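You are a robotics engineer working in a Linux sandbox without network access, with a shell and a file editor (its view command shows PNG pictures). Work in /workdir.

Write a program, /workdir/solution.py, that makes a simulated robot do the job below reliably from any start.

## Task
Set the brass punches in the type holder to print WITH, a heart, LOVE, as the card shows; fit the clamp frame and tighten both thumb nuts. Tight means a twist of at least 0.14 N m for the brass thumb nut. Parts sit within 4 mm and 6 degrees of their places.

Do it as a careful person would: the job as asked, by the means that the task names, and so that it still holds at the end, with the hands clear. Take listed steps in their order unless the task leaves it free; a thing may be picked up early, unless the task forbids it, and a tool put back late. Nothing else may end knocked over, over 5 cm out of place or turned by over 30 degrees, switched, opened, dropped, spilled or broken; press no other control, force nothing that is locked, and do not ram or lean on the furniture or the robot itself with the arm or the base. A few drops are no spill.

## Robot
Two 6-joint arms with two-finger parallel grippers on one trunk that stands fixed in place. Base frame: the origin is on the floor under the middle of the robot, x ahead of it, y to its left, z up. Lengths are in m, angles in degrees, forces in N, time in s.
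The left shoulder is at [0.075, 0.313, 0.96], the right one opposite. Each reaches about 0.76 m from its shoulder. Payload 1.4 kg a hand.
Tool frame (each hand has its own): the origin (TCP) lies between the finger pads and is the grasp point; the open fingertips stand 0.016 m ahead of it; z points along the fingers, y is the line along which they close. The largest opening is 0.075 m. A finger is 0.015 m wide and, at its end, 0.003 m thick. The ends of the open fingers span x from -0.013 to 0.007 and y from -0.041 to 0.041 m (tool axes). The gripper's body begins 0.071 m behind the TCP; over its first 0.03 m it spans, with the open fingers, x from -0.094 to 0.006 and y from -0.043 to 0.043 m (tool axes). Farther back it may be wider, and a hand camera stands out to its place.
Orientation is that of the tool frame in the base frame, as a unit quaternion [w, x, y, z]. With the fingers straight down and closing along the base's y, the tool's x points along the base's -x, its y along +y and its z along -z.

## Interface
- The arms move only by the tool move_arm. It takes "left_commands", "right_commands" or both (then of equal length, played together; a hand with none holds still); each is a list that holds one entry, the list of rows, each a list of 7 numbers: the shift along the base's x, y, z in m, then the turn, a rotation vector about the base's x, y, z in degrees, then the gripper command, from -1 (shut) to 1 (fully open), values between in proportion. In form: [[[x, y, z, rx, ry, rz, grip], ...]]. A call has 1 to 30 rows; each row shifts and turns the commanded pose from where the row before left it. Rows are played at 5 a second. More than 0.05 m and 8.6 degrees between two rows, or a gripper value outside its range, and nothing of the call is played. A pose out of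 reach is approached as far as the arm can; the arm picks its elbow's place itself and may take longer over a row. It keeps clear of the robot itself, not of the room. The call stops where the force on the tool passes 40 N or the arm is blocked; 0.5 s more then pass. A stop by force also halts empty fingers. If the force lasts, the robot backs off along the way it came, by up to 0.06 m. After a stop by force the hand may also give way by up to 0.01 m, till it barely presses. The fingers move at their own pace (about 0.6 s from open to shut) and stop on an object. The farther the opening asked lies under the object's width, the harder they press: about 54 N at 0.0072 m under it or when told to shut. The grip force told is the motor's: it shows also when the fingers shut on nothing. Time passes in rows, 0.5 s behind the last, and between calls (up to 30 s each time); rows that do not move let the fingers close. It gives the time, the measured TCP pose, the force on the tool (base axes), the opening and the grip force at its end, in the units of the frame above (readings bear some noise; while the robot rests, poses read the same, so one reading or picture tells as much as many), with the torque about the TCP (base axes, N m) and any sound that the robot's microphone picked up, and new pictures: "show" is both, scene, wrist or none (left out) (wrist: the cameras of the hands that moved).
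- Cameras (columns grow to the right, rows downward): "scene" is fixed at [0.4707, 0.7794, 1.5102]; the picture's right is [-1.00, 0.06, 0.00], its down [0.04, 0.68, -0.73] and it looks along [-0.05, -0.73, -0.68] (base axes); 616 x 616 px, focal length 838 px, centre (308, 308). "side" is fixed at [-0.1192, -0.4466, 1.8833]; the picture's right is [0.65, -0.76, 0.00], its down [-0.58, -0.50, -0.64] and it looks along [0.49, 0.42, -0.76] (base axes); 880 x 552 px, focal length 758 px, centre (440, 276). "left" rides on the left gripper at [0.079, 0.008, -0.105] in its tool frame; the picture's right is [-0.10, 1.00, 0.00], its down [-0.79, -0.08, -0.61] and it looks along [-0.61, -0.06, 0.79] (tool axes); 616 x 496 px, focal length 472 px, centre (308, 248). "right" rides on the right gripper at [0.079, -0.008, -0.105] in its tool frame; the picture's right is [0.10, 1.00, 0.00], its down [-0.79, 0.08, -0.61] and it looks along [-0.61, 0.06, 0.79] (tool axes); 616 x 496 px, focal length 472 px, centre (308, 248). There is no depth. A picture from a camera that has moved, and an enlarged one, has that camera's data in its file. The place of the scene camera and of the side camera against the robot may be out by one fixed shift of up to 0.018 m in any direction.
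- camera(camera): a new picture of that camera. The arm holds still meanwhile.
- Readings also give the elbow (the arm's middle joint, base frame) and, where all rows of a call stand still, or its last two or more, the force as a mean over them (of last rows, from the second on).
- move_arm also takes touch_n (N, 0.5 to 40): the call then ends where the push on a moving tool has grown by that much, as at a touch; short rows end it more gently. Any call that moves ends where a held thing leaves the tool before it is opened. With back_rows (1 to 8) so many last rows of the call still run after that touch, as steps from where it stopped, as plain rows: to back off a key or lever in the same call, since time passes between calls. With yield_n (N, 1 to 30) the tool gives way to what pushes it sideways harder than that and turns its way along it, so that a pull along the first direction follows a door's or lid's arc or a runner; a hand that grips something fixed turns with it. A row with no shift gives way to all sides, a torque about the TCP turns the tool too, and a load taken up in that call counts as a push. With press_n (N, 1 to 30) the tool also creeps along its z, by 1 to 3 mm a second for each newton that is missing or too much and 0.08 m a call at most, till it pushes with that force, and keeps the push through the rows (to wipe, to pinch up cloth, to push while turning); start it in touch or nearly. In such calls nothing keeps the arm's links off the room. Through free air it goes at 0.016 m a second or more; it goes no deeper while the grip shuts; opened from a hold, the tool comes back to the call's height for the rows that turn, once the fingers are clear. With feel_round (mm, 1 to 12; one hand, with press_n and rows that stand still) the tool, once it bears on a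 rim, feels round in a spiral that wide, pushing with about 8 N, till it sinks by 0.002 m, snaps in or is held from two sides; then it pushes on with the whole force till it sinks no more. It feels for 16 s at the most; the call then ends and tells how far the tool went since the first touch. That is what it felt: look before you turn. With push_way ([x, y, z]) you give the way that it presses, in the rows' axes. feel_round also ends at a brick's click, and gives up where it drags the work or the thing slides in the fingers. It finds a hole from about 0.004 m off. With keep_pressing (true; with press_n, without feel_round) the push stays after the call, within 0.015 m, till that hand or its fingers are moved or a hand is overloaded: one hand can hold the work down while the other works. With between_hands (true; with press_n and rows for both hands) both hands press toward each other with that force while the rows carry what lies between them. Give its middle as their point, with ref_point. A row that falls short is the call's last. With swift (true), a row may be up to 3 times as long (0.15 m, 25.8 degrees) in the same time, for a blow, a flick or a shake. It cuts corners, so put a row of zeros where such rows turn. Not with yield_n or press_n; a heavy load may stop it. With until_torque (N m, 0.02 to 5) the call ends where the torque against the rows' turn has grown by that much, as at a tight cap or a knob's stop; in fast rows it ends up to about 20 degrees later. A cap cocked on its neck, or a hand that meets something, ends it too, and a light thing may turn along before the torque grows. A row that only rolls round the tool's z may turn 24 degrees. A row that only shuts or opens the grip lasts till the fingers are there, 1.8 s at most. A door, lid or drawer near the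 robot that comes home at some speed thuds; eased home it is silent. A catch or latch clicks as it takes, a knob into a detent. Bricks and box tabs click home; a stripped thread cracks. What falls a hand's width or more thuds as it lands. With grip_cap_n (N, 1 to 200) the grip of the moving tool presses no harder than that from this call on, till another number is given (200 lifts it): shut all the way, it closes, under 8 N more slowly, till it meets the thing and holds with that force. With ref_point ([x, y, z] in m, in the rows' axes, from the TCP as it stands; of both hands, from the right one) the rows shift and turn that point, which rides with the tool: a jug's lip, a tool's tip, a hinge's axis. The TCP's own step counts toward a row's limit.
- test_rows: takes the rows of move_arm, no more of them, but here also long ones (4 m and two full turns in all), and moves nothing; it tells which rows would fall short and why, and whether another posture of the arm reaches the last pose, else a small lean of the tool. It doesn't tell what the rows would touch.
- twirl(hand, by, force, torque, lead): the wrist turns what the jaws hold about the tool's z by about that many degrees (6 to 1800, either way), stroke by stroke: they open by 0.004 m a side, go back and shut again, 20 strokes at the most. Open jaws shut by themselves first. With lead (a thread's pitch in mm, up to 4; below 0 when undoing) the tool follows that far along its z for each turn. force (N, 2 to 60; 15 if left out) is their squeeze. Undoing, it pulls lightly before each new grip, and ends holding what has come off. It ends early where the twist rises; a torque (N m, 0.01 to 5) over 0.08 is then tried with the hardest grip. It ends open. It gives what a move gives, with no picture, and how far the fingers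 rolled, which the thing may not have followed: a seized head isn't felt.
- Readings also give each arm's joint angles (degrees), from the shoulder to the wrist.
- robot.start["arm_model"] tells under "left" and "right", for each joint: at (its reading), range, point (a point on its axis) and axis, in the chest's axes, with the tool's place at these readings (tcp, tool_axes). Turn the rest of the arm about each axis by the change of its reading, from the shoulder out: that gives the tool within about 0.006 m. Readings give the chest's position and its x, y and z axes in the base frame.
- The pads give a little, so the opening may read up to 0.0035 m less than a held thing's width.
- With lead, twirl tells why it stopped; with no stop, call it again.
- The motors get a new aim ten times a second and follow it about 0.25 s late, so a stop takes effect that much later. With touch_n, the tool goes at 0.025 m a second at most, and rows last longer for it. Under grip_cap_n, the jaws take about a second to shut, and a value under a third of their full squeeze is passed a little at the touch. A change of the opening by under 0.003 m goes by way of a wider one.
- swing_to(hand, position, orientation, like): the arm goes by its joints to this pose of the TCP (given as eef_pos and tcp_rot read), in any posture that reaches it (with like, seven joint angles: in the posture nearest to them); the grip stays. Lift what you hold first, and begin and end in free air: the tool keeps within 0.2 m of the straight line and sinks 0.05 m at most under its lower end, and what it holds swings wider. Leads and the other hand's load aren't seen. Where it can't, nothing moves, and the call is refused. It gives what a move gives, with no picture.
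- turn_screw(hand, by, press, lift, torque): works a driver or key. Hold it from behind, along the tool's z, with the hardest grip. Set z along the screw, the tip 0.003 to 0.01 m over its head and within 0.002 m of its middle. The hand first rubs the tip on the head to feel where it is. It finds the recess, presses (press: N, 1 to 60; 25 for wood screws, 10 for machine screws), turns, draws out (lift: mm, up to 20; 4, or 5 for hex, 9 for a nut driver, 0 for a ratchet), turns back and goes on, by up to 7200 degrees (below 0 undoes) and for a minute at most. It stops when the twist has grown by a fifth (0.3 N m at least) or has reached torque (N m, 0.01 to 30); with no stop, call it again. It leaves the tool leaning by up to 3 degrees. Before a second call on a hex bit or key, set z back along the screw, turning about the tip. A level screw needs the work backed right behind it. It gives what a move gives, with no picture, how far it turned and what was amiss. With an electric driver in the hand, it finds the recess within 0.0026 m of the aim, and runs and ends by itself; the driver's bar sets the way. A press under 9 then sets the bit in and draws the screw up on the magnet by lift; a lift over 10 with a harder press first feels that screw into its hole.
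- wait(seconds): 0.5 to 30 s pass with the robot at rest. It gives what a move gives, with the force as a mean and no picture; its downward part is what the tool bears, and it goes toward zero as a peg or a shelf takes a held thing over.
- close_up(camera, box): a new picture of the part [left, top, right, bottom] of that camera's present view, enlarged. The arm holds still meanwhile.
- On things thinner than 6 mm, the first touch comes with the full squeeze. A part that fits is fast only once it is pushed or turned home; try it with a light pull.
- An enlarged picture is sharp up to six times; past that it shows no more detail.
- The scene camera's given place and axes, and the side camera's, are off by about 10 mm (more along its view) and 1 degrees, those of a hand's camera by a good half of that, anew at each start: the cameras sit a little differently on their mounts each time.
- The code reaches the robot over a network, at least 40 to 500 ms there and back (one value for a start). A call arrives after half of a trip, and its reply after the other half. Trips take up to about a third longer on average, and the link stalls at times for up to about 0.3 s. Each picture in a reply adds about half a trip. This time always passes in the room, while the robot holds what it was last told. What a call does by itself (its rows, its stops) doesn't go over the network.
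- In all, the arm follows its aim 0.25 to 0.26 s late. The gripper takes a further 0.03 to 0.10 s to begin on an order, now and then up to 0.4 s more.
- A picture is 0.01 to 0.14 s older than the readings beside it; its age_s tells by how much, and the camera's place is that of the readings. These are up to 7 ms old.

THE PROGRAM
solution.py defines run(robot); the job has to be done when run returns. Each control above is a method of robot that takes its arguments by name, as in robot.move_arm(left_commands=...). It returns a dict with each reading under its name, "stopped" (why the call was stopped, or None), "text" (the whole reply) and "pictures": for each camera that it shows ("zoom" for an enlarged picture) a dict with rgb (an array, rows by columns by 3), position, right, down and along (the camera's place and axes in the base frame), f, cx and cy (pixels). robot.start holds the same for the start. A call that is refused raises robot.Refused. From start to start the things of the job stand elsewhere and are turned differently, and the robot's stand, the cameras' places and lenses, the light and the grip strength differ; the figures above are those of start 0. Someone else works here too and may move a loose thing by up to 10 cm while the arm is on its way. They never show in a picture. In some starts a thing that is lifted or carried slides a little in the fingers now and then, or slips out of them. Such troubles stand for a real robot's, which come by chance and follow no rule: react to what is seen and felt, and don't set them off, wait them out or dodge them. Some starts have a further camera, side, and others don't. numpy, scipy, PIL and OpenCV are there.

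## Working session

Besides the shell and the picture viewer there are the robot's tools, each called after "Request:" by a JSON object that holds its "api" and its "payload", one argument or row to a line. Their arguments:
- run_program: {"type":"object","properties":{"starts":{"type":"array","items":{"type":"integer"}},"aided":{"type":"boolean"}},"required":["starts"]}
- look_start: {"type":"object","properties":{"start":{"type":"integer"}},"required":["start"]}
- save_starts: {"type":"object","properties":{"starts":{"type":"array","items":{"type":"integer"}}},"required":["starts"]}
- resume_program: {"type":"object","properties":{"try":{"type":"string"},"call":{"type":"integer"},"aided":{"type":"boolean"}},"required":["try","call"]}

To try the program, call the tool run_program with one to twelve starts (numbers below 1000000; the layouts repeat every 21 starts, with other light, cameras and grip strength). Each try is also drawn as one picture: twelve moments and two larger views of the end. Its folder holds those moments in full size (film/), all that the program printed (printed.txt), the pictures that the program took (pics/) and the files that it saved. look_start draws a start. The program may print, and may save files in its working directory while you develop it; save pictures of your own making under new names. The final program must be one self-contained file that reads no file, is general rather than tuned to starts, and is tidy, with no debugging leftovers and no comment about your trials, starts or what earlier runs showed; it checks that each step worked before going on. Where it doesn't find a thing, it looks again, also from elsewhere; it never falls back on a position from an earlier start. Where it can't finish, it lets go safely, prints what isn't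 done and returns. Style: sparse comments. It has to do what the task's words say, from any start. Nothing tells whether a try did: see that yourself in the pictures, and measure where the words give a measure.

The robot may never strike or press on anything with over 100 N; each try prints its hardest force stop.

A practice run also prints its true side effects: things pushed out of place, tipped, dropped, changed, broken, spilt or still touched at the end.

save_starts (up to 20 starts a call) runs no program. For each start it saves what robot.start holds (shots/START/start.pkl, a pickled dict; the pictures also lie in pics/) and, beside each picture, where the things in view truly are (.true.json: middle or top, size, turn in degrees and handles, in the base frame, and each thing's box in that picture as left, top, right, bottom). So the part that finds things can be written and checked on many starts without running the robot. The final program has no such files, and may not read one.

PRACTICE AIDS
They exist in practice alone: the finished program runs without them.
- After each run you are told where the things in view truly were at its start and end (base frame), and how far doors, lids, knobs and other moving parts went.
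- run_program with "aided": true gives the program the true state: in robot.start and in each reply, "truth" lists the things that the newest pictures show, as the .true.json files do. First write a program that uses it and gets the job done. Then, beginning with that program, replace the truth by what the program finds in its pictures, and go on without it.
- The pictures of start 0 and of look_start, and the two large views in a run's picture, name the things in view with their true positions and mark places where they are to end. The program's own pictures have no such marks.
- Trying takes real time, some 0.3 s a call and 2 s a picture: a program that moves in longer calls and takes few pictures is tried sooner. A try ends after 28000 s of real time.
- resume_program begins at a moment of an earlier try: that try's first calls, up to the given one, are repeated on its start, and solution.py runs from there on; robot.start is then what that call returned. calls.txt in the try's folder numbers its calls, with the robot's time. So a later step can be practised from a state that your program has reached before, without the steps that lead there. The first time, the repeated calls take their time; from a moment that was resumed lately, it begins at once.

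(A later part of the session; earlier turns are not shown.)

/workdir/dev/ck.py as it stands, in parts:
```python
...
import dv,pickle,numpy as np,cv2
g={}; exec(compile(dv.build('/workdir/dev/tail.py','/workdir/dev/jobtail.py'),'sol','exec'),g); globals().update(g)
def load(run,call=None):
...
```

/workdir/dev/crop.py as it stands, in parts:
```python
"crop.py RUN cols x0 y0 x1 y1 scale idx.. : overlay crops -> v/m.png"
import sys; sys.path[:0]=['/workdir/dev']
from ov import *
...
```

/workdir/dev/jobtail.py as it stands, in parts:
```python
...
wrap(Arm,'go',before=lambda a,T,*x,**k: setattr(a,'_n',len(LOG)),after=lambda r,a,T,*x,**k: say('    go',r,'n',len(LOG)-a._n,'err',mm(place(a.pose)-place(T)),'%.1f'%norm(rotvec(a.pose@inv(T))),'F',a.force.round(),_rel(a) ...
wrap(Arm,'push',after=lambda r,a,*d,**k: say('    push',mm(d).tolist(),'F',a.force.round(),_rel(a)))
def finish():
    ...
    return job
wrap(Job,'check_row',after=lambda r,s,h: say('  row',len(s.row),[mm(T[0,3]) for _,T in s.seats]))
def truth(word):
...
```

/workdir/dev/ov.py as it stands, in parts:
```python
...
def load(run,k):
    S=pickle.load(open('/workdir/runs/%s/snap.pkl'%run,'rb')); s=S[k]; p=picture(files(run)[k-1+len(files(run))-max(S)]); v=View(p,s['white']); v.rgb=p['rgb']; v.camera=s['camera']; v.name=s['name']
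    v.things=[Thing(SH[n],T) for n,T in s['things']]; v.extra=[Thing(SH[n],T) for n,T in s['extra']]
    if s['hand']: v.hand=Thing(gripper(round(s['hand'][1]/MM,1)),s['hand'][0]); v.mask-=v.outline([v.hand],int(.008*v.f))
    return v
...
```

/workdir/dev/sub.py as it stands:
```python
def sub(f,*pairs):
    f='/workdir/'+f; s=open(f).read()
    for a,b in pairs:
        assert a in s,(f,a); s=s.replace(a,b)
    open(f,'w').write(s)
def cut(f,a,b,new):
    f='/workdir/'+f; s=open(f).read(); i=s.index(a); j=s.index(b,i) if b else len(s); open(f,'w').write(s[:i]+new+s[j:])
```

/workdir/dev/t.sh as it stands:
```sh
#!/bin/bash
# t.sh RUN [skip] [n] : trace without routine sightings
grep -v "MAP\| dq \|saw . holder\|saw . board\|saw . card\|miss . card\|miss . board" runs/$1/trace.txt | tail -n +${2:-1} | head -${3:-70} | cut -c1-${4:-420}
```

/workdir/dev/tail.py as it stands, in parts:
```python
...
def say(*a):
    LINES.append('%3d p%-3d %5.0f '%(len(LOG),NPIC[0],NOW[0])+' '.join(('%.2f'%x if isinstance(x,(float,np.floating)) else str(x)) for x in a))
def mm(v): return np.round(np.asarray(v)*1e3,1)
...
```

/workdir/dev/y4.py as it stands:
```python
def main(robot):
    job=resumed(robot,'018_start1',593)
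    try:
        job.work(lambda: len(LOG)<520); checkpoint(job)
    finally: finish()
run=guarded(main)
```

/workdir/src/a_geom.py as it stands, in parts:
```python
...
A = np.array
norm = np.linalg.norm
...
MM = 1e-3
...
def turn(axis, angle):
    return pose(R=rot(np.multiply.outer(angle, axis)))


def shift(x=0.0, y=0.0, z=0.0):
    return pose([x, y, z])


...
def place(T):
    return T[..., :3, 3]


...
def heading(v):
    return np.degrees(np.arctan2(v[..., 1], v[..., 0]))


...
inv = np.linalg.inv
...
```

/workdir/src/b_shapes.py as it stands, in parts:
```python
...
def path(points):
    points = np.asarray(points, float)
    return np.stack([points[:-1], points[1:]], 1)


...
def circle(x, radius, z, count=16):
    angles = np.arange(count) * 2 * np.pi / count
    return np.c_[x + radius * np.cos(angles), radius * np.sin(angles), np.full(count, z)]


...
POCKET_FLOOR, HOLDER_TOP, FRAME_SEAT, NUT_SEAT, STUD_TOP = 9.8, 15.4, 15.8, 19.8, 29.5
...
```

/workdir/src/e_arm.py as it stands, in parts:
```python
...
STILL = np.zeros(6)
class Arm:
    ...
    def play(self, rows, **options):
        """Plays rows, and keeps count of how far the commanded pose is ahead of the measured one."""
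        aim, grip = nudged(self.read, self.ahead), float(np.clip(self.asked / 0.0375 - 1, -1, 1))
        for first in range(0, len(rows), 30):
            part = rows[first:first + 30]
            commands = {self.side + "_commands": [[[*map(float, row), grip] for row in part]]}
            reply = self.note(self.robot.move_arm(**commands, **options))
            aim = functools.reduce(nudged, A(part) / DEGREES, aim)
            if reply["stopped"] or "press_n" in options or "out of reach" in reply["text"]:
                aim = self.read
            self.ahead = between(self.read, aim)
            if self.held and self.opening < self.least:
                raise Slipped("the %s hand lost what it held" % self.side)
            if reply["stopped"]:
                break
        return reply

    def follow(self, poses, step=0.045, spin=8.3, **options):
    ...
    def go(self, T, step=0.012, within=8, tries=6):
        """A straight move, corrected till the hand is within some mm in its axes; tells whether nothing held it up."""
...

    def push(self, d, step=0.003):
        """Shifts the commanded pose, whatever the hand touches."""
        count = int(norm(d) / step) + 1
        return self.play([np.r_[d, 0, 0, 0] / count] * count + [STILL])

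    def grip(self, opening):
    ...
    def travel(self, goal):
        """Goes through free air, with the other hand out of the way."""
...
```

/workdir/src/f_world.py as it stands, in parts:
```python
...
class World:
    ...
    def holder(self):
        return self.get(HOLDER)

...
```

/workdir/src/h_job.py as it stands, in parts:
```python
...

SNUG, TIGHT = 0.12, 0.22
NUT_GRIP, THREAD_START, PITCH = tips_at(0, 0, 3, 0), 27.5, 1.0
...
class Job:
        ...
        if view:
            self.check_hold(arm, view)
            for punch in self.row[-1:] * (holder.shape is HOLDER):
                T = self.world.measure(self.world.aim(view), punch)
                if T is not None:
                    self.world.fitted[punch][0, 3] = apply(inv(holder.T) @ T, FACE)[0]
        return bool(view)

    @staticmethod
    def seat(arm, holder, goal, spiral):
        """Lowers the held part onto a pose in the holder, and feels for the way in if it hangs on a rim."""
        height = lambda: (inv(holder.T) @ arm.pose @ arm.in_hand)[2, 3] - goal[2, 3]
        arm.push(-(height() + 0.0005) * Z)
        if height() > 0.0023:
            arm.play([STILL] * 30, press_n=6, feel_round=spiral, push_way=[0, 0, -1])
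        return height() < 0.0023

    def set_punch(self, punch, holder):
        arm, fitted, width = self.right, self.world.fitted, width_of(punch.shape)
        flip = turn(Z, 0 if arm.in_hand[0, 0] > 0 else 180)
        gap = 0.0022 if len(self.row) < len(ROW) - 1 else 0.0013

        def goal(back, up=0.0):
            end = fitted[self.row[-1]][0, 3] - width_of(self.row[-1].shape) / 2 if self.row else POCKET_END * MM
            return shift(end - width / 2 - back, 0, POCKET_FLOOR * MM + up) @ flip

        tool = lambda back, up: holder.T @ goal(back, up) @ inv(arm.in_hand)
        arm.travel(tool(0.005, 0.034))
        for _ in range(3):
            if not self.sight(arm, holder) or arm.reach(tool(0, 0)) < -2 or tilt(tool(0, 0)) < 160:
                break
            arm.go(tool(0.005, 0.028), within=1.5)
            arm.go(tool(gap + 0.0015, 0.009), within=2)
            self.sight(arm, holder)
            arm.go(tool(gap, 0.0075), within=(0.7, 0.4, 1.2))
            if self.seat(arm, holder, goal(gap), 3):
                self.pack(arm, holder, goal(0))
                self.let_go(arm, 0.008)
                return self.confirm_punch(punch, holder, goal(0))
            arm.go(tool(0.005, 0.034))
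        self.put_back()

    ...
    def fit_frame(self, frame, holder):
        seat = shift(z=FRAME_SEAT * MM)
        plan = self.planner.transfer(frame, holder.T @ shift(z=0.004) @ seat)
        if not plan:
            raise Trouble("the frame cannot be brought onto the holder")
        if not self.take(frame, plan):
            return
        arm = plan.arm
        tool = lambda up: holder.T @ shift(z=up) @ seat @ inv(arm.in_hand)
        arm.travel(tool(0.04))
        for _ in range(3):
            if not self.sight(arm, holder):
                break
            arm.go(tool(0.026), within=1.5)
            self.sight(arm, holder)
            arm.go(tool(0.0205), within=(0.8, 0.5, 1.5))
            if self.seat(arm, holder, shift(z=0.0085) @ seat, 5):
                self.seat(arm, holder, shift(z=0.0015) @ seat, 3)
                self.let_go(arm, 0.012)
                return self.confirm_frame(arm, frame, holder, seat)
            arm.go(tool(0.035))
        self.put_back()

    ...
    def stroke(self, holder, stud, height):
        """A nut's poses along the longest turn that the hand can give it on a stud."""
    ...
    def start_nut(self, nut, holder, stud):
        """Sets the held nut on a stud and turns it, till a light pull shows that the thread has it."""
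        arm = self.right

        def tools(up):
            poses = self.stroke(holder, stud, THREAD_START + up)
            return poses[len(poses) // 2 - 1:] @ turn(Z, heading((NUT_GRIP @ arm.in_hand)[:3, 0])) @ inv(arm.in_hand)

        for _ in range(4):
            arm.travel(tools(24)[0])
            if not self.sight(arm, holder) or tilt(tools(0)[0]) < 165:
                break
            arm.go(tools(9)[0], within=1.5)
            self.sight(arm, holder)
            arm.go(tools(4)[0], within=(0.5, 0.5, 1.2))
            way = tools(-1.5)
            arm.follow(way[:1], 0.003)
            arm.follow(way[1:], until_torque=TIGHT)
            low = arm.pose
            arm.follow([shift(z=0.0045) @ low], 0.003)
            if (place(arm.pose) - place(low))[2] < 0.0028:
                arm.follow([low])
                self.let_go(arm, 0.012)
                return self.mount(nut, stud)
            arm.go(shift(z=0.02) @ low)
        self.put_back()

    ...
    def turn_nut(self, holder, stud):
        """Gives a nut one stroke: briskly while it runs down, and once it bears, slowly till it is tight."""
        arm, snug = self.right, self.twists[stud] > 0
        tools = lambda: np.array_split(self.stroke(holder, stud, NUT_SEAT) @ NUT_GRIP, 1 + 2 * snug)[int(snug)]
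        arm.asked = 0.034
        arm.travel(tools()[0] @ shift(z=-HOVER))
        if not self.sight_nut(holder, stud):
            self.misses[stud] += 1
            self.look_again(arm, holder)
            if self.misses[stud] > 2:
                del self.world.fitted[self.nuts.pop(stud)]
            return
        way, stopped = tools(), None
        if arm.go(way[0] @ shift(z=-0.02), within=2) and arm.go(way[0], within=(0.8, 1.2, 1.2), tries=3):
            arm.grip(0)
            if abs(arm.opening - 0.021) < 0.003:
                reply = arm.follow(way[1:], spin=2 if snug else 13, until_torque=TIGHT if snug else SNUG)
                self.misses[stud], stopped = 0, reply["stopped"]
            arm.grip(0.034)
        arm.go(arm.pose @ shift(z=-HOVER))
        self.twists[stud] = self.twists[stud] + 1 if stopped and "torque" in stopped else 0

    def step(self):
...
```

Request:
{"api": "resume_program", "payload": {
  "try": "018_start1",
  "call": 593,
  "aided": true
}}

```text
start 1: the program ran to its end; ended at 973 s after 29 calls; force stops 0; side effects: none; picture: runs/028_start1/film.png
truly, at the start (base frame, m): type holder middle [0.476, -0.111, 0.775], turned 76.0 degrees; letter w punch middle [0.338, 0.228, 0.772], turned -92.0 degrees; letter i punch middle [0.298, 0.162, 0.772], turned -170.0 degrees; letter t punch middle [0.502, 0.239, 0.772], turned 32.0 degrees; letter h punch middle [0.417, 0.142, 0.782], turned 116.0 degrees; heart punch middle [0.455, 0.272, 0.772], turned 20.0 degrees; letter l punch middle [0.332, 0.171, 0.783], turned 28.0 degrees; letter o punch middle [0.376, 0.036, 0.783], turned 38.0 degrees; letter v punch middle [0.297, 0.022, 0.772], turned 113.0 degrees; letter e punch middle [0.434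, 0.219, 0.772], turned 173.0 degrees; clamp frame middle [0.349, -0.13, 0.774], turned -92.0 degrees; brass thumb nut middle [0.574, -0.041, 0.765], turned -87.0 degrees; brass thumb nut middle [0.324, -0.345, 0.765], turned -121.0 degrees; letter n punch middle [0.418, 0.081, 0.78], turned -90.0 degrees; type board middle [0.418, 0.1, 0.765], turned -90.0 degrees; letter a punch middle [0.48, 0.157, 0.78], turned -90.0 degrees
truly, at the end (base frame, m): type holder middle [0.402, -0.263, 0.775], turned 78.0 degrees; letter w punch middle [0.391, -0.32, 0.782], turned -102.0 degrees; letter i punch middle [0.394, -0.305, 0.782], turned -102.0 degrees; letter t punch middle [0.396, -0.293, 0.782], turned -102.0 degrees; letter h punch middle [0.4, -0.278, 0.782], turned 78.0 degrees; heart punch middle [0.403, -0.263, 0.782], turned -102.0 degrees; letter l punch middle [0.406, -0.249, 0.782], turned -102.0 degrees; letter o punch middle [0.409, -0.235, 0.782], turned 78.0 degrees; letter v punch middle [0.412, -0.219, 0.782], turned -102.0 degrees; letter e punch middle [0.415, -0.205, 0.782], turned -102.0 degrees; clamp frame middle [0.403, -0.263, 0.778], turned -102.0 degrees; brass thumb nut middle [0.574, -0.041, 0.765], turned -87.0 degrees; brass thumb nut middle [0.324, -0.345, 0.765], turned -121.0 degrees; frame rest middle [0.349, -0.13, 0.766], turned -92.0 degrees; setting card middle [0.49, -0.344, 0.815], turned -90.0 degrees; letter n punch middle [0.418, 0.081, 0.78], turned -90.0 degrees
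Traceback (most recent call last):
  File "solution.py", line 1943, in run
    try: main(Spy(robot))
         ~~~~^^^^^^^^^^^^
  File "solution.py", line 2020, in main
    arm.travel(tools(24)[0]); job.sight(arm,holder); arm.go(tools(9)[0],within=1.5); job.sight(arm,holder)
                              ~~~~~~~~~^^^^^^^^^^^^
  File "solution.py", line 1636, in sight
    self.check_hold(arm, view)
    ~~~~~~~~~~~~~~~^^^^^^^^^^^
  File "solution.py", line 1926, in g
    r=f(*a,**k)
  File "solution.py", line 1535, in check_hold
    T = self.world.measure(view, arm.held, slid, freedom, tool[:3, :3])
  File "solution.py", line 1926, in g
    r=f(*a,**k)
  File "solution.py", line 1045, in measure
    for T in by_letter(view, thing.shape, thing.T, thing) + [thing.T, *nudges]:
                             ^^^^^^^^^^^
AttributeError: 'NoneType' object has no attribute 'shape'

calls 29 pics 7 t 973.0 cpu 4
```

```bash
cd /workdir; grep " X \|##\|hold " runs/028_start1/trace.txt | cut -c1-250 | tail -n +3
```

```text
 21 p4     963    ## move_arm None ['the right tool went since the first touch: [0.0017, 0.0018, 0.0023]']
```

```bash
cd /workdir && dev/t.sh 028_start1 1 40 230 | grep -v CK | head -30; grep -n "^ *[0-9]* p" runs/028_start1/trace.txt | grep "MAP nut"
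```

```text
  2 p1     922   saw r frame [ 355.5 -130.1  772. ] yaw -92.7 tilt 0.0 d [0. 0. 0.] sup 0.67 tint 0.30 let 0.00 sh 0.26
  2 p1     922   row 9 [np.float64(57.6), np.float64(42.5), np.float64(30.4), np.float64(14.2), np.float64(-1.4), np.float64(-16.3), np.float64(-31.2), np.float64(-47.6), np.float64(-61.7)]
  2 p1     922 TAKE frame [ 355.5 -130.1  772. ] yaw -92.7 tilt 0.0 right lean 0 slant 0 w44.0 sp56 k192 c0.26 -> [ 408.3 -262.7  779.8] yaw -102.0 tilt 0.0
  4 p2     925   saw r frame [ 355.6 -129.5  772. ] yaw -92.8 tilt 0.0 d [ 0.1  0.5 -0. ] sup 0.93 tint 0.62 let 0.00 sh 0.85
  6 p2     928     go True n 2 err [ 0.   0.3 -0.8] 0.2 F [0. 1. 1.] 
  9 p2     931     go True n 3 err [-0.   0.3 -0.3] 0.3 F [0. 1. 0.] 
 11 p2     934     push [[0.0, 0.0, 28.0]] F [-1.  0. -4.] 
 11 p2     934   took op 43.60
 13 p3     937   hold True d [-0.4  0.1  0.7] [ 0.  -0.7  0. ] sup 0.70 let 0.00 sh 0.76
 14 p3     938     go True n 1 err [ 1.1  1.3 -0.7] 0.4 F [-0. -1.  0.] in holder [-1.5  0.8 41.3] [0.2 0.3 0.2]
 15 p4     938   hold True d [-2.2  0.2  1.4] [0. 0. 0.] sup 0.66 let 0.00 sh 0.74
 19 p4     943     go True n 4 err [0.1 0.1 0. ] 0.4 F [ 5. -0. -3.] in holder [-0.   0.1 36.2] [ 0.2 -0.2  0.1]
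 20 p4     945     push [[-0.0, -0.0, -12.4]] F [-1.  0.  1.] in holder [-0.8 -0.4 27.1] [ 0.5 -0.1  0.2]
 21 p4     963    ## move_arm None ['the right tool went since the first touch: [0.0017, 0.0018, 0.0023]']
 22 p4     964     push [[0.0, 0.0, 0.8]] F [-11.  -0.   8.] in holder [-3.5  0.1 16.1] [-4.7 -4.7 -0.1]
 24 p4     967     go False n 1 err [26.  10.2 -6.6] 7.0 F [ 5.  1. -2.] 
 25 p5     967   frame True [-0.6  0.4 15.9] yaw 0.1 tilt 0.6 0.81
 25 p5     967 TAKE nut [ 329.6 -346.1  760. ] yaw -12.5 tilt 0.1 right lean 0 slant 0 w21.8 sp34 k2 c0.00 
 27 p6     970   NOT TAKEN op 33.40
 29 p7     973 Traceback (most recent call last):
  File "solution.py", line 1943, in run
    try: main(Spy(robot))
         ~~~~^^^^^^^^^^^^
  File "solution.py", line 2020, in main
    arm.travel(tools(24)[0]); job.sight(arm,holder); arm.go(tools(9)[0],within=1.5); job.sight(arm,holder)
                              ~~~~~~~~~^^^^^^^^^^^^
  File "solution.py", line 1636, in sight
    self.check_hold(arm, view)
    ~~~~~~~~~~~~~~~^^^^^^^^^^^
  File "solution.py", line 1926, in g
50: 29 p7     973 MAP nut [580.7 -40.6 760. ] yaw 3.6 tilt 0.0
55: 29 p7     973 MAP nut [ 329.4 -345.7  760. ] yaw -12.5 tilt 0.0
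```

```bash
cd /workdir && cat > /tmp/e1.py <<'E'
import sys; sys.path[:0]=['/workdir/dev']
from sub import *
cut('src/h_job.py','    @staticmethod\n    def seat(','    def set_punch','''    @staticmethod
    def seat(arm, holder, goal):
        """Lowers the held part onto a pose in the holder; if it hangs on a rim, it is rubbed round till it sinks."""
        height = lambda: (inv(holder.T) @ arm.pose @ arm.in_hand)[2, 3] - goal[2, 3]
        for _ in range(3):
            arm.push(-(height() + 0.0005) * Z)
            if height() < 0.0015 or arm.force[2] > 6:
                break
        for radius in (3, 4.5, 6):
            if height() > 0.0025:
                arm.push(*np.diff([0 * X, *circle(0, radius, 0, 10), radius * X, 0 * X], axis=0) * MM, step=0.004)
        return height() < 0.0025

''')
sub('src/h_job.py',
('self.seat(arm, holder, goal(gap), 3)','self.seat(arm, holder, goal(gap))'),
('''            if self.seat(arm, holder, shift(z=0.0085) @ seat, 5):
                self.seat(arm, holder, shift(z=0.0015) @ seat, 3)
''','''            if self.seat(arm, holder, shift(z=0.007) @ seat):
                self.seat(arm, holder, shift(z=0.0015) @ seat)
'''),
('SNUG, TIGHT = 0.12, 0.22','SNUG, TIGHT = 0.17, 0.22'),
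('''        for _ in range(4):
            arm.travel(tools(24)[0])''','''        for aside in (0, 0.0018, -0.0018, 0):
            arm.travel(tools(24)[0])'''),
('''        def tools(up):
            poses = self.stroke(holder, stud, THREAD_START + up)
            return poses[len(poses) // 2 - 1:] @ turn(Z, heading((NUT_GRIP @ arm.in_hand)[:3, 0])) @ inv(arm.in_hand)
''','''        def tools(up, aside=0.0):
            poses = self.stroke(holder, stud, THREAD_START + up) @ turn(Z, heading((NUT_GRIP @ arm.in_hand)[:3, 0]))
            return poses[len(poses) // 2 - 1:] @ inv(arm.in_hand) @ shift(aside)
'''),
('''            arm.go(tools(4)[0], within=(0.5, 0.5, 1.2))
            way = tools(-1.5)
            arm.follow(way[:1], 0.003)
            arm.follow(way[1:], until_torque=TIGHT)
            low = arm.pose
            arm.follow([shift(z=0.0045) @ low], 0.003)
            if (place(arm.pose) - place(low))[2] < 0.0028:
                arm.follow([low])
''','''            arm.go(tools(4, aside)[0], within=(0.5, 0.5, 1.2))
            arm.push(-(arm.pose - tools(-2)[0])[2, 3] * Z)
            arm.follow(tools(-2, aside)[1:], until_torque=TIGHT)
            low = arm.pose
            arm.follow([shift(z=0.007) @ low], 0.003)
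            if (arm.pose - low)[2, 3] / MM + arm.force[2] / 2 < -0.5:
                arm.follow([low], 0.003)
'''),
('''        self.twists[stud] = self.twists[stud] + 1 if stopped and "torque" in stopped else 0
''','''        bears = stopped and "torque" in stopped and self.world.fitted[self.nuts[stud]][2, 3] < (NUT_SEAT + 3.5) * MM
        self.twists[stud] = self.twists[stud] + 1 if bears else 0
'''))
sub('src/e_arm.py',
('''    def push(self, d, step=0.003):
        """Shifts the commanded pose, whatever the hand touches."""
        count = int(norm(d) / step) + 1
        return self.play([np.r_[d, 0, 0, 0] / count] * count + [STILL])
''','''    def push(self, *shifts, step=0.003):
        """Shifts the commanded pose, whatever the hand touches."""
        counts = (norm(shifts, axis=1) / step).astype(int) + 1
        return self.play([*np.repeat(np.c_[shifts, 0 * A(shifts)] / counts[:, None], counts, 0), STILL])
'''),
(' or "press_n" in options',''))
sub('dev/jobtail.py',("say('    push',mm(d).tolist(),","say('    push',mm(d[0]),len(d),"),("say('  row',len(s.row),[mm(T[0,3]) for _,T in s.seats])","say('  row',len(s.row),mm([T[0,3] for _,T in s.seats]))"))
E
python /tmp/e1.py; ./mk.sh dev/tail.py dev/jobtail.py dev/y4.py
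```

```text
2020 solution.py
```

Request:
{"api": "resume_program", "payload": {
  "try": "018_start1",
  "call": 593,
  "aided": true
}}

```text
start 1: the program ran to its end; ended at 1775 s after 519 calls; force stops 0; side effects: none; picture: runs/029_start1/film.png
truly, at the start (base frame, m): type holder middle [0.476, -0.111, 0.775], turned 76.0 degrees; letter w punch middle [0.338, 0.228, 0.772], turned -92.0 degrees; letter i punch middle [0.298, 0.162, 0.772], turned -170.0 degrees; letter t punch middle [0.502, 0.239, 0.772], turned 32.0 degrees; letter h punch middle [0.417, 0.142, 0.782], turned 116.0 degrees; heart punch middle [0.455, 0.272, 0.772], turned 20.0 degrees; letter l punch middle [0.332, 0.171, 0.783], turned 28.0 degrees; letter o punch middle [0.376, 0.036, 0.783], turned 38.0 degrees; letter v punch middle [0.297, 0.022, 0.772], turned 113.0 degrees; letter e punch middle [0.434, 0.219, 0.772], turned 173.0 degrees; clamp frame middle [0.349, -0.13, 0.774], turned -92.0 degrees; brass thumb nut middle [0.574, -0.041, 0.765], turned -87.0 degrees; brass thumb nut middle [0.324, -0.345, 0.765], turned -121.0 degrees; letter n punch middle [0.418, 0.081, 0.78], turned -90.0 degrees; type board middle [0.418, 0.1, 0.765], turned -90.0 degrees; letter a punch middle [0.48, 0.157, 0.78], turned -90.0 degrees
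truly, at the end (base frame, m): type holder middle [0.403, -0.263, 0.775], turned 78.0 degrees; letter w punch middle [0.392, -0.319, 0.782], turned -102.0 degrees; letter i punch middle [0.395, -0.304, 0.782], turned -102.0 degrees; letter t punch middle [0.397, -0.293, 0.782], turned -102.0 degrees; letter h punch middle [0.4, -0.278, 0.782], turned 78.0 degrees; heart punch middle [0.404, -0.262, 0.782], turned -102.0 degrees; letter l punch middle [0.407, -0.249, 0.782], turned -102.0 degrees; letter o punch middle [0.41, -0.234, 0.782], turned 78.0 degrees; letter v punch middle [0.413, -0.218, 0.782], turned -102.0 degrees; letter e punch middle [0.416, -0.205, 0.782], turned -102.0 degrees; clamp frame middle [0.404, -0.264, 0.778], turned -102.0 degrees; brass thumb nut middle [0.424, -0.165, 0.786], turned 164.0 degrees; brass thumb nut middle [0.383, -0.361, 0.786], turned 112.0 degrees; frame rest middle [0.349, -0.13, 0.766], turned -92.0 degrees; setting card middle [0.49, -0.344, 0.815], turned -90.0 degrees; letter n punch middle [0.418, 0.081, 0.78], turned -90.0 degrees
calls 519 pics 70 t 1775.0 cpu 53
```

```bash
cd /workdir; dev/t.sh 029_start1 1 400 200 | grep -v "CK\|    go True\|## move_arm stopped" | sed 's/stopped in row \([0-9]*\) (right hand): the torque grew by the amount asked; the commanded pose is now the measured one/STOP\1/' | head -110
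```

```text
  2 p1     922   saw r frame [ 355.5 -130.1  772. ] yaw -92.7 tilt 0.0 d [0. 0. 0.] sup 0.67 tint 0.30 let 0.00 sh 0.26
  2 p1     922   row 9 [ 57.6  42.5  30.4  14.2  -1.4 -16.3 -31.2 -47.6 -61.7]
  2 p1     922 TAKE frame [ 355.5 -130.1  772. ] yaw -92.7 tilt 0.0 right lean 0 slant 0 w44.0 sp56 k192 c0.26 -> [ 408.3 -262.7  779.8] yaw -102.0 tilt 0.0
  4 p2     925   saw r frame [ 355.4 -128.8  772. ] yaw -92.7 tilt 0.0 d [-0.1  1.2 -0. ] sup 0.93 tint 0.62 let 0.00 sh 0.85
  9 p2     933     push [ 0.  0. 28.] 1 F [ 0. -1. -5.] 
  9 p2     933   took op 43.60
 11 p3     935   hold True d [-1.5  0.1  0.8] [ 0.   0.6 -0. ] sup 0.76 let 0.00 sh 0.74
 13 p4     936   hold True d [-0.4  0.   0.6] [ 0.  -0.2  0. ] sup 0.81 let 0.00 sh 0.74
 18 p4     942     push [ -0.   -0.  -14.7] 1 F [-4.  1.  8.] in holder [ 2.2 -0.3 27.7] [ 0.   0.  -0.2]
 19 p4     946     push [3. 0. 0.] 12 F [ 3.  2. 10.] in holder [ 2.5 -0.3 27.5] [-0.1 -0.1 -0.3]
 20 p4     949     push [4.5 0.  0. ] 12 F [ 2.  2. 10.] in holder [ 2.4 -0.4 27.6] [-0.3 -0.1 -0.3]
 21 p4     953     push [6. 0. 0.] 12 F [ 3.  1. 10.] in holder [ 2.1 -0.5 27.4] [-0.4 -0.  -0.2]
 23 p5     954   hold True d [-0.1 -0.  -0.2] [0. 0. 0.] sup 0.75 let 0.00 sh 0.74
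 26 p6     956   hold True d [-0.2  0.1  0.3] [ 0.  -0.2  0. ] sup 0.79 let 0.00 sh 0.74
 28 p6     959     push [ -0.   -0.  -13.1] 1 F [-0.  0. 12.] in holder [ 1.1 -1.1 26.9] [-0.2 -0.1 -0. ]
 29 p6     962     push [3. 0. 0.] 12 F [ 3.  1. 12.] in holder [ 2.1 -0.7 26.8] [-0.1 -0.5 -0.2]
 30 p6     966     push [4.5 0.  0. ] 12 F [ 3.  1. 12.] in holder [ 1.7 -1.  26.3] [ 0.1 -0.4 -0.1]
 31 p6     970     push [6. 0. 0.] 12 F [ 4.  1. 12.] in holder [ 2.3 -0.5 26.4] [ 0.1 -0.8 -0.1]
 33 p7     971   hold True d [ 0.4 -0.1 -0.5] [ 0.   0.  -0.1] sup 0.68 let 0.00 sh 0.74
 36 p8     974   hold True d [-0.1  0.  -0. ] [ 0.  -0.3  0. ] sup 0.73 let 0.00 sh 0.74
 40 p8     979     push [ -0.   -0.  -13.5] 1 F [-2.  0. -1.] in holder [-0.1 -0.9 22.8] [-0.2 -0.4  0. ]
 41 p8     980     push [-0. -0. -6.] 1 F [-3.  1.  6.] in holder [ 0.2 -1.1 18.2] [-0.3 -0.4  0.1]
 44 p9     983   frame True [-0.4 -0.1 14.6] yaw 0.1 tilt 0.9 0.86
 44 p9     983 TAKE nut [580.7 -40.7 760. ] yaw 3.6 tilt 0.0 right lean 36 slant 0 w21.8 sp34 k11 c0.24 -> [ 327. -270.  760.] yaw -75.0 tilt 0.0
 54 p10    997     push [ 0.  0. 28.] 1 F [ 0.  0. -3.] 
 54 p10    997   took op 20.00
 56 p11   1000   hold True d [-0.4  0.  -0.2] [ 0.   0.2 -0. ] sup 0.88 let 0.00 sh 0.66
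 61 p12   1006 TAKE nut [ 329.6 -346.1  760. ] yaw -12.5 tilt 0.1 right lean 0 slant 0 w21.8 sp34 k2 c0.00 
 68 p13   1015     push [ 0.  0. 28.] 1 F [ 1.  0. -2.] in holder [ 97.2 -59.1  24.3] [-0.2  0.2 89.5]
 68 p13   1015   took op 19.80
 70 p14   1017   hold True d [ 0.4 -0.  -0.4] [-0.   0.7  0. ] sup 0.97 let 0.00 sh 0.60
 72 p15   1019   hold True d [ 0.2  0.  -0.2] [0.  0.2 0. ] sup 0.97 let 0.00 sh 0.60
 77 p15   1025     push [-0.  -0.  -5.3] 1 F [4. 0. 8.] in holder [100.5  -0.   29.2] [  0.1  -0.3 101.6]
 78 p15   1031     follow {'until_torque': 0.22} None err [-2.   0.5  1.2] left 1 F [ 2. -2.  3.] [-0.13, 0.15, 0.04] op 19.80 in holder [100.2  -2.3  26. ] [ -0.6  -0.2 -26.8]
 79 p15   1032     follow {} None err [-0.3 -1.3 -4.8] left 1 F [ -1.   0. -11.] [0.09, -0.13, 0.04] op 19.80 in holder [101.7  -2.4  28.2] [ -0.9  -0.8 -27.2]
 80 p15   1033     follow {} None err [-0.2 -1.4  0.3] left 1 F [ 0. -1.  6.] [-0.13, -0.04, -0.02] op 19.80 in holder [101.7  -2.2  26.4] [ -0.7  -0.8 -27.2]
 82 p15   1036 TAKE nut [ 328.8 -267.9  760. ] yaw -75.2 tilt 0.0 right lean 0 slant 0 w21.8 sp34 k2 c0.00 
 90 p16   1046     push [ 0.  0. 28.] 1 F [ 0. -0. -3.] 
 90 p16   1046   took op 20.70
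 92 p17   1052   hold True d [-1.5 -0.  -0.3] [ 0.  1. -0.] sup 0.96 let 0.00 sh 0.65
 94 p18   1054   hold True d [ 0.  0. -0.] [ 0.  0. -0.] sup 0.94 let 0.00 sh 0.65
100 p18   1060     push [-0. -0. -6.] 1 F [4. 1. 6.] in holder [-100.6    0.9   29.5] [  0.4  -0.2 131.8]
101 p18   1066     follow {'until_torque': 0.22} None err [-0.1  4.1  3.9] left 1 F [ 3. -0.  6.] [-0.1, -0.05, 0.04] op 20.70 in holder [-104.6   -1.1   28.7] [-0.7  1.1  3.6]
102 p18   1068     follow {} None err [ 0.4 -0.  -1.6] left 0 F [ 0. -0. -3.] [0.04, -0.03, 0.01] op 20.70 in holder [-104.6   -0.8   34.2] [-0.8  1.1  3.2]
106 p19   1077   hold True d [-0.1 -0.1  0. ] [ 0.  -0.1 -0. ] sup 0.94 let 0.00 sh 0.65
108 p20   1078   hold True d [-0.  0.  0.] [ 0. -0. -0.] sup 0.95 let 0.00 sh 0.65
110 p20   1081     push [-0.  -0.  -5.4] 1 F [4. 2. 9.] in holder [-99.1  -1.8  28.9] [ -0.1   0.1 131.8]
111 p20   1087     follow {'until_torque': 0.22} None err [-2.7  3.6  3.3] left 2 F [ 2. -1. 13.] [-0.23, -0.12, 0.05] op 20.70 in holder [-105.5   -3.7   28.1] [-0.9  1.9  4.2]
112 p20   1089     follow {} None err [ 0.2  0.2 -4.1] left 0 F [ 3.  1. -3.] [0.08, 0.0, -0.06] op 20.70 in holder [-105.8   -3.7   31.1] [-1.1  2.1  4.5]
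116 p21   1098   hold True d [-0.1 -0.   0. ] [ 0.  -0.1 -0. ] sup 0.93 let 0.00 sh 0.65
119 p22   1101   hold True d [-0.  0.  0.] [ 0.  -0.1 -0. ] sup 0.94 let 0.00 sh 0.65
121 p22   1104     push [-0.  -0.  -4.9] 1 F [3. 1. 8.] in holder [-101.3    2.    29.1] [ -0.   -0.1 131.8]
122 p22   1110     follow {'until_torque': 0.22} None err [-0.4  4.6  3.4] left 2 F [ 1. -1.  8.] [-0.04, -0.12, 0.04] op 20.70 in holder [-103.4   -1.4   28.3] [-0.5  1.6  4. ]
123 p22   1112     follow {} None err [ 0.3 -0.7 -2.9] left 0 F [ 0.  0. -2.] [0.03, -0.04, -0.02] op 20.70 in holder [-102.7   -1.    32.4] [-0.6  1.6  4. ]
127 p23   1121   hold True d [-0. -0.  0.] [ 0.  0. -0.] sup 0.92 let 0.00 sh 0.65
129 p24   1123   hold True d [ 0.1  0.  -0.1] [ 0.   0.1 -0. ] sup 0.94 let 0.00 sh 0.65
136 p24   1131     push [-0. -0. -6.] 1 F [ 0. -0.  4.] in holder [-99.7  -0.3  29.4] [  0.3  -0.3 131.6]
137 p24   1136     follow {'until_torque': 0.22} None err [0.1 3.2 4.2] left 1 F [-1. -0.  3.] [0.04, -0.04, 0.02] op 20.70 in holder [-103.6   -0.8   29. ] [-0.5  1.   3.4]
138 p24   1138     follow {} None err [0.9 0.2 0.1] left 0 F [-0.  0. -2.] [0.03, -0.03, 0.0] op 20.70 in holder [-104.     0.    36.2] [-0.7  0.9  3.2]
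141 p25   1141   hold True d [-0.1 -0.   0.1] [ 0.  -0.2 -0. ] sup 0.96 let 0.00 sh 0.65
147 p26   1148   saw r nut [ 329.6 -265.6  760. ] yaw -74.4 tilt 0.0 d [ 0.7  0.9 -0. ] sup 0.93 tint 0.92 let 0.00 sh 1.00
147 p26   1148 TAKE nut [ 329.6 -265.6  760. ] yaw -74.4 tilt 0.0 right lean 0 slant 0 w21.8 sp34 k14 c0.00 
156 p27   1158     push [ 0.  0. 28.] 1 F [-1. -2. -3.] 
156 p27   1158   took op 20.70
158 p28   1162   hold True d [-0.9 -0.  -0.5] [-0.  1.  0.] sup 0.93 let 0.00 sh 0.68
160 p29   1164   hold True d [ 0.   0.  -0.1] [-0.   0.1  0. ] sup 0.95 let 0.00 sh 0.68
166 p29   1171     push [-0.  -0.  -5.8] 1 F [-5. -2.  2.] in holder [-100.6    0.4   29.5] [ 0.4  0.1 91.8]
167 p29   1178     follow {'until_torque': 0.22} None err [0.2 2.8 3.6] left 1 F [2. 0. 6.] [-0.13, -0.04, 0.06] op 20.70 in holder [-103.2   -0.4   28.5] [ -0.5   0.6 -36.2]
168 p29   1179     follow {} None err [ 0.5 -0.5 -0.2] left 0 F [ 0.  0. -4.] [0.01, -0.02, -0.07] op 20.70 in holder [-102.8    0.2   35.3] [ -0.4   0.3 -36.3]
172 p30   1188   hold True d [ 0.  0. -0.] [ 0. -0.  0.] sup 0.96 let 0.00 sh 0.68
174 p31   1190   hold True d [ 0.1 -0.  -0.1] [-0. -0.  0.] sup 0.95 let 0.00 sh 0.68
178 p31   1195     push [-0.  -0.  -5.6] 1 F [-2.  0.  5.] in holder [-98.9  -0.7  29.2] [ 0.3  0.  91.7]
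179 p31   1202     follow {'until_torque': 0.22} None err [-0.9  1.9  4. ] left 2 F [2. 1. 4.] [-0.08, 0.0, 0.01] op 20.70 in holder [-104.    -1.7   28.8] [ -1.4   0.7 -35.7]
180 p31   1203     follow {} None err [ 1.2 -1.1 -0.6] left 0 F [-0.  1. -3.] [0.01, -0.05, -0.02] op 20.70 in holder [-103.1   -0.4   35.3] [ -1.6   0.5 -35.6]
184 p32   1212   hold True d [-0.  0. -0.] [ 0. -0.  0.] sup 0.95 let 0.00 sh 0.68
186 p33   1214   hold True d [ 0.  -0.  -0.1] [-0.  0.  0.] sup 0.92 let 0.00 sh 0.68
192 p33   1221     push [-0.  -0.  -6.9] 1 F [-0. -0.  4.] in holder [-102.     1.9   29.8] [ 0.6 -0.1 91.7]
193 p33   1227     follow {'until_torque': 0.22} None err [-0.4  1.9  1.4] left 1 F [ 4.  1. -2.] [0.03, -0.15, 0.04] op 20.70 in holder [-100.2   -0.9   26.3] [ -0.5  -0.1 -36.3]
194 p33   1228     follow {} None err [ 0.3 -0.4 -3.1] left 1 F [ -3.   1. -11.] [0.17, -0.05, -0.03] op 20.70 in holder [-99.7  -0.6  30.2] [ -0.8  -0.6 -36.4]
195 p33   1229     follow {} None err [ 0.9 -0.8  0.9] left 1 F [ 1.  1. -3.] [-0.05, 0.16, 0.06] op 20.70 in holder [-99.4   0.2  27.2] [ -0.3  -0.7 -36.4]
199 p34   1235   NUT 100.20 True holder True [ 409.2 -264.6  760. ] yaw -102.2 tilt 0.0 fit [99.9 -1.  26.8] sup 0.93 tw 0 [([0.424, -0.165, 0.792], 129.0), ([0.382, -0.361, 0.792], 122.0)]
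203 p34   1242     follow {'spin': 13, 'until_torque': 0.17} None err [-2.4  0.2 -0.9] left 1 F [ 1. -3.  7.] [-0.19, 0.04, 0.05] op 20.50 
207 p35   1247   NUT 100.20 True holder True [ 409.4 -264.9  760. ] yaw -102.3 tilt 0.0 fit [100.1  -1.   26.3] sup 0.93 tw 0 [([0.424, -0.165, 0.792], 129.0), ([0.382, -0.361, 0.791], 23.0)]
211 p35   1254     follow {'spin': 13, 'until_torque': 0.17} None err [-2.5 -0.   0.9] left 1 F [ 4. -1.  1.] [-0.08, 0.19, 0.04] op 20.70 
215 p36   1259   NUT 100.20 True holder True [ 409.8 -265.2  760. ] yaw -102.3 tilt 0.0 fit [100.2  -1.   26.1] sup 0.94 tw 0 [([0.424, -0.165, 0.792], 129.0), ([0.382, -0.361, 0.791], -75.0)]
219 p36   1267     follow {'spin': 13, 'until_torque': 0.17} None err [-2.6  0.5 -0.3] left 2 F [ 1. -1.  3.] [-0.24, -0.18, 0.03] op 20.20 
223 p37   1272   NUT 100.20 True holder True [ 409.5 -265.1  760. ] yaw -102.4 tilt 0.0 fit [100.1  -0.9  25.7] sup 0.93 tw 0 [([0.424, -0.165, 0.792], 129.0), ([0.382, -0.361, 0.791], -170.0)]
228 p37   1280     follow {'spin': 13, 'until_torque': 0.17} None err [-2.8  1.1 -0.4] left 1 F [ 2. -3.  7.] [-0.08, 0.06, 0.04] op 20.00 
232 p38   1286   NUT 100.20 True holder True [ 409.7 -264.8  760. ] yaw -102.2 tilt 0.0 fit [100.1  -0.9  25.4] sup 0.94 tw 0 [([0.424, -0.165, 0.792], 129.0), ([0.382, -0.361, 0.79], 90.0)]
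236 p38   1292     follow {'spin': 13, 'until_torque': 0.17} None err [-2.7  1.   0. ] left 1 F [ 2. -4.  3.] [0.24, 0.11, 0.01] op 20.70 
240 p39   1298   NUT 100.20 True holder True [ 409.6 -264.8  760. ] yaw -102.3 tilt 0.0 fit [100.2  -0.8  25.1] sup 0.93 tw 0 [([0.424, -0.165, 0.792], 129.0), ([0.382, -0.361, 0.79], -7.0)]
245 p39   1306     follow {'spin': 13, 'until_torque': 0.17} None err [-2.8 -0.3 -1.3] left 1 F [ 1. -2.  3.] [-0.13, -0.2, 0.1] op 20.50 
249 p40   1311   NUT 100.20 True holder True [ 409.4 -265.2  760. ] yaw -102.3 tilt 0.0 fit [100.1  -0.9  24.7] sup 0.90 tw 0 [([0.424, -0.165, 0.792], 129.0), ([0.382, -0.361, 0.79], -102.0)]
253 p40   1319     follow {'spin': 13, 'until_torque': 0.17} None err [-2.7  0.2  0. ] left 1 F [ 0. -2.  5.] [-0.04, -0.09, 0.1] op 19.80 
257 p41   1324   NUT 100.20 True holder True [ 409.5 -264.8  760. ] yaw -102.3 tilt 0.0 fit [100.2  -0.9  24.4] sup 0.93 tw 0 [([0.424, -0.165, 0.792], 129.0), ([0.382, -0.361, 0.79], 159.0)]
262 p41   1331     follow {'spin': 13, 'until_torque': 0.17} None err [-2.8  0.4  0. ] left 0 F [ 0. -3.  6.] [0.03, 0.09, 0.03] op 20.70 
266 p42   1336   NUT 100.20 True holder True [ 409.2 -265.   760. ] yaw -102.3 tilt 0.0 fit [100.1  -0.8  24.1] sup 0.92 tw 0 [([0.424, -0.165, 0.792], 129.0), ([0.382, -0.361, 0.789], 63.0)]
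271 p42   1345     follow {'spin': 13, 'until_torque': 0.17} None err [-1.7  0.4 -0.9] left 2 F [ 1. -2.  0.] [-0.11, -0.31, 0.05] op 20.70 
275 p43   1350   NUT 100.20 True holder True [ 409.6 -264.7  760. ] yaw -102.4 tilt 0.0 fit [100.2  -0.7  23.9] sup 0.89 tw 0 [([0.424, -0.165, 0.792], 129.0), ([0.382, -0.361, 0.789], -34.0)]
280 p43   1358     follow {'spin': 13, 'until_torque': 0.17} None err [-2.4  0.1 -0.7] left 1 F [ 1. -3.  3.] [0.1, -0.05, 0.03] op 19.80 
284 p44   1363   NUT 100.20 True holder True [ 409.7 -264.6  760. ] yaw -102.3 tilt 0.0 fit [100.2  -0.7  23.5] sup 0.89 tw 0 [([0.424, -0.165, 0.792], 129.0), ([0.382, -0.361, 0.789], -130.0)]
290 p44   1372     follow {'spin': 13, 'until_torque': 0.17} None err [-2.3 -0.1 -0.9] left 2 F [-2. -0. -0.] [-0.02, -0.14, 0.08] op 20.70 
294 p45   1377   NUT 100.20 True holder True [ 409.5 -265.1  760. ] yaw -102.5 tilt 0.0 fit [100.2  -0.7  23.2] sup 0.91 tw 0 [([0.424, -0.165, 0.792], 129.0), ([0.382, -0.361, 0.789], 134.0)]
299 p45   1385     follow {'spin': 13, 'until_torque': 0.17} None err [-1.9  0.5 -0.6] left 1 F [ 1. -2.  1.] [-0.08, -0.39, 0.06] op 20.70 
303 p46   1391   NUT 100.20 True holder True [ 409.5 -264.6  760. ] yaw -102.3 tilt 0.0 fit [100.2  -0.7  22.9] sup 0.90 tw 0 [([0.424, -0.165, 0.792], 129.0), ([0.382, -0.361, 0.788], 36.0)]
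308 p46   1399     follow {'spin': 13, 'until_torque': 0.17} None err [-2.3  0.3 -1.5] left 1 F [ 2. -2.  4.] [-0.14, 0.1, 0.06] op 19.80 
312 p47   1404   NUT 100.20 True holder True [ 409.7 -264.6  760. ] yaw -102.3 tilt 0.0 fit [100.2  -0.7  22.6] sup 0.90 tw 0 [([0.424, -0.165, 0.792], 129.0), ([0.382, -0.361, 0.788], -58.0)]
317 p47   1413     follow {'spin': 13, 'until_torque': 0.17} None err [-2.5 -0.1 -1.8] left 1 F [-2. -3. 10.] [-0.28, -0.49, 0.01] op 20.50 
321 p48   1418   NUT 100.20 True holder True [ 409.4 -265.2  760. ] yaw -102.3 tilt 0.0 fit [100.   -0.8  22.2] sup 0.90 tw 0 [([0.424, -0.165, 0.792], 129.0), ([0.382, -0.361, 0.788], -154.0)]
327 p48   1428     follow {'spin': 13, 'until_torque': 0.17} None err [-1.8  0.3 -1.4] left 1 F [ 1. -1.  3.] [-0.18, -0.41, 0.05] op 20.70 
```

```bash
cd /workdir && dev/t.sh 029_start1 1 900 300 | grep "NUT\|follow" | sed 's/stopped in row \([0-9]*\) (right hand): the torque grew by the amount asked; the commanded pose is now the measured one/STOP\1/; s/holder True .* fit/fit/; s/until_torque//' | tail -n 46 | cut -c1-150 | awk 'NR%2==0 || /STOP/ || 1' | cut -c10- | tail -n 34; python - <<'E'
import pickle,numpy as np
LOG,start=pickle.load(open('runs/029_start1/log.pkl','rb'))
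for i in (76,77,99,100,109,110,120,121,135,136,165,166,177,178,191,192):
    r=LOG[i][2]; print(i,[t['centre'] for t in r['truth'] if 'nut' in t['name'] and t['centre'][2]>.775 and (t['centre'][1]>-.3)==(i>80)],np.round(r['right_joint angles'],1)[[0,1,3,4,5,6]])
E
```

```text
 1498   NUT 100.20 True fit [100.2  -0.6  20.5] sup 0.90 tw 0 [([0.424, -0.165, 0.792], 129.0), ([0.382, -0.361, 0.786], -9.0)]
 1508     follow {'spin': 13, '': 0.17} None err [-1.9  0.  -1.1] left 2 F [ 2. -2.  1.] [-0.11, -0.36, 0.06] op 20.70 
 1513   NUT 100.20 True fit [100.1  -0.5  20.1] sup 0.89 tw 0 [([0.424, -0.165, 0.792], 129.0), ([0.383, -0.361, 0.786], -105.0)]
 1522     follow {'spin': 13, '': 0.17} None err [-1.8  0.1 -1.6] left 1 F [-3.  1.  2.] [-0.14, -0.3, 0.06] op 19.80 
 1527   NUT 100.20 True fit [100.1  -0.3  20. ] sup 0.90 tw 0 [([0.424, -0.165, 0.792], 129.0), ([0.383, -0.361, 0.786], 159.0)]
 1535     follow {'spin': 13, '': 0.17} STOP6 err [-0.7 -1.   0. ] left 45 F [-4.  2.  1.] [-0.05, -0.15, -0.13] op 20.70 
 1542   NUT -100.20 True fit [-102.4    0.4   27.1] sup 0.92 tw 0 [([0.424, -0.165, 0.792], 129.0), ([0.383, -0.361, 0.786], 107.0)]
 1553     follow {'spin': 13, '': 0.17} None err [-0.3  3.6  0.3] left 2 F [2. 1. 3.] [-0.1, 0.09, 0.09] op 20.20 
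 1561   NUT -100.20 True fit [-102.     1.1   26.5] sup 0.90 tw 0 [([0.424, -0.165, 0.791], -101.0), ([0.383, -0.361, 0.786], 108.0)]
 1572     follow {'spin': 13, '': 0.17} None err [0.5 2.1 0.8] left 2 F [-3.  1.  0.] [0.0, -0.34, 0.05] op 20.70 
 1580   NUT -100.20 True fit [-102.1    0.8   25.7] sup 0.91 tw 0 [([0.424, -0.165, 0.791], 26.0), ([0.383, -0.361, 0.786], 109.0)]
 1591     follow {'spin': 13, '': 0.17} None err [0.4 3.5 0.4] left 2 F [ 3.  1. -1.] [0.06, -0.35, 0.08] op 20.00 
 1599   NUT -100.20 True fit [-102.1    0.8   25.1] sup 0.93 tw 0 [([0.424, -0.165, 0.79], 154.0), ([0.383, -0.361, 0.786], 111.0)]
 1611     follow {'spin': 13, '': 0.17} None err [0.4 4.7 0.2] left 2 F [ 5.  2. -5.] [-0.03, -0.02, 0.17] op 20.90 
 1618   NUT -100.20 True fit [-102.1    1.2   24.6] sup 0.93 tw 0 [([0.424, -0.165, 0.789], -76.0), ([0.383, -0.361, 0.786], 112.0)]
 1630     follow {'spin': 13, '': 0.17} None err [-0.2  4.2  0. ] left 2 F [5. 3. 1.] [-0.07, 0.0, 0.08] op 20.00 
 1638   NUT -100.20 True fit [-101.9    1.2   23.9] sup 0.92 tw 0 [([0.424, -0.165, 0.789], 49.0), ([0.382, -0.361, 0.786], 112.0)]
 1650     follow {'spin': 13, '': 0.17} None err [0.3 4.4 0.3] left 2 F [1. 1. 1.] [-0.03, -0.45, 0.06] op 20.70 
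 1658   NUT -100.20 True fit [-101.9    0.9   23.1] sup 0.90 tw 0 [([0.425, -0.165, 0.788], 174.0), ([0.382, -0.361, 0.786], 113.0)]
 1669     follow {'spin': 13, '': 0.17} None err [-0.3  2.4 -0.3] left 2 F [5. 2. 2.] [-0.15, 0.31, 0.16] op 20.00 
 1676   NUT -100.20 True fit [-102.1    1.1   22.7] sup 0.92 tw 0 [([0.425, -0.165, 0.787], -61.0), ([0.382, -0.361, 0.786], 114.0)]
 1687     follow {'spin': 13, '': 0.17} None err [0.6 3.1 0.6] left 2 F [-1.  1.  1.] [-0.05, -0.37, 0.03] op 20.90 
 1694   NUT -100.20 True fit [-101.8    1.1   22. ] sup 0.92 tw 0 [([0.425, -0.165, 0.787], 66.0), ([0.382, -0.361, 0.786], 114.0)]
 1708     follow {'spin': 13, '': 0.17} None err [-0.1  2.4 -0.2] left 2 F [5. 2. 2.] [-0.14, -0.16, 0.15] op 20.00 
 1716   NUT -100.20 True fit [-101.9    0.7   21.3] sup 0.89 tw 0 [([0.425, -0.165, 0.786], -167.0), ([0.382, -0.361, 0.786], 114.0)]
 1721     follow {'spin': 13, '': 0.17} STOP3 err [0.3 2.3 0.5] left 134 F [6. 3. 0.] [-0.12, 0.44, -0.19] op 20.90 
 1728   NUT 100.20 True fit [100.    0.   19.6] sup 0.88 tw 1 [([0.424, -0.165, 0.786], -176.0), ([0.382, -0.361, 0.786], 114.0)]
 1733     follow {'spin': 2, '': 0.22} STOP3 err [-0.7 -0.5 -1.6] left 21 F [-1. -0. -0.] [-0.02, -0.25, 0.02] op 20.50 
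 1739   NUT -100.20 True fit [-101.8   -0.7   21.2] sup 0.89 tw 1 [([0.424, -0.165, 0.786], -175.0), ([0.383, -0.361, 0.786], 113.0)]
 1749     follow {'spin': 2, '': 0.22} STOP11 err [-3.8  2.  -0.2] left 51 F [3. 2. 0.] [-0.16, -0.26, -0.01] op 20.70 
 1755   NUT 100.20 True fit [100.1   0.1  19.6] sup 0.87 tw 2 [([0.424, -0.165, 0.786], 166.0), ([0.383, -0.361, 0.786], 113.0)]
 1760     follow {'spin': 2, '': 0.22} STOP3 err [-1.1  0.1 -0.1] left 21 F [-5.  2. -0.] [-0.1, -0.1, -0.04] op 20.50 
 1765   NUT -100.20 True fit [-101.7   -0.8   21.3] sup 0.91 tw 2 [([0.424, -0.165, 0.786], 166.0), ([0.383, -0.361, 0.786], 113.0)]
 1772     follow {'spin': 2, '': 0.22} STOP3 err [-2.   3.5  0.8] left 69 F [1. 1. 0.] [-0.22, -0.11, -0.09] op 20.20 
76 [[0.383, -0.361, 0.795]] [-10.9  34.4 101.4  46.5  86.5 -10.6]
77 [[0.382, -0.361, 0.792]] [-18.4  24.9 117.6  41.8  87.8 110.3]
99 [[0.425, -0.167, 0.795]] [ 18.9  44.7  83.2  54.1  86.  -11.5]
100 [[0.425, -0.162, 0.795]] [ 12.6  34.9 100.9  48.1  85.9 110.7]
109 [[0.422, -0.168, 0.795]] [ 18.7  44.6  83.7  54.3  85.9 -11.6]
110 [[0.423, -0.16, 0.795]] [ 12.5  34.8 101.5  47.6  85.  109.6]
120 [[0.425, -0.167, 0.795]] [ 19.1  45.5  82.1  55.1  86.1 -11.6]
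121 [[0.424, -0.164, 0.795]] [ 12.2  34.6 101.6  47.2  85.2 109.5]
135 [[0.423, -0.168, 0.795]] [ 18.8  44.6  83.5  54.2  86.1 -11.2]
136 [[0.425, -0.163, 0.795]] [ 12.5  34.8 100.9  48.   85.9 110.7]
165 [[0.424, -0.168, 0.795]] [ 18.7  44.7  83.4  54.   85.8 -11.8]
166 [[0.425, -0.163, 0.795]] [ 12.5  34.8 101.   47.8  86.5 110.1]
177 [[0.422, -0.169, 0.795]] [ 18.7  44.5  83.8  53.9  85.9 -11.8]
178 [[0.423, -0.162, 0.795]] [ 12.3  35.2 100.5  48.7  85.7 109.3]
191 [[0.426, -0.166, 0.795]] [ 19.1  45.   82.8  54.1  86.  -11.5]
192 [[0.423, -0.165, 0.792]] [ 12.5  35.  101.2  47.9  87.1 110.1]
```

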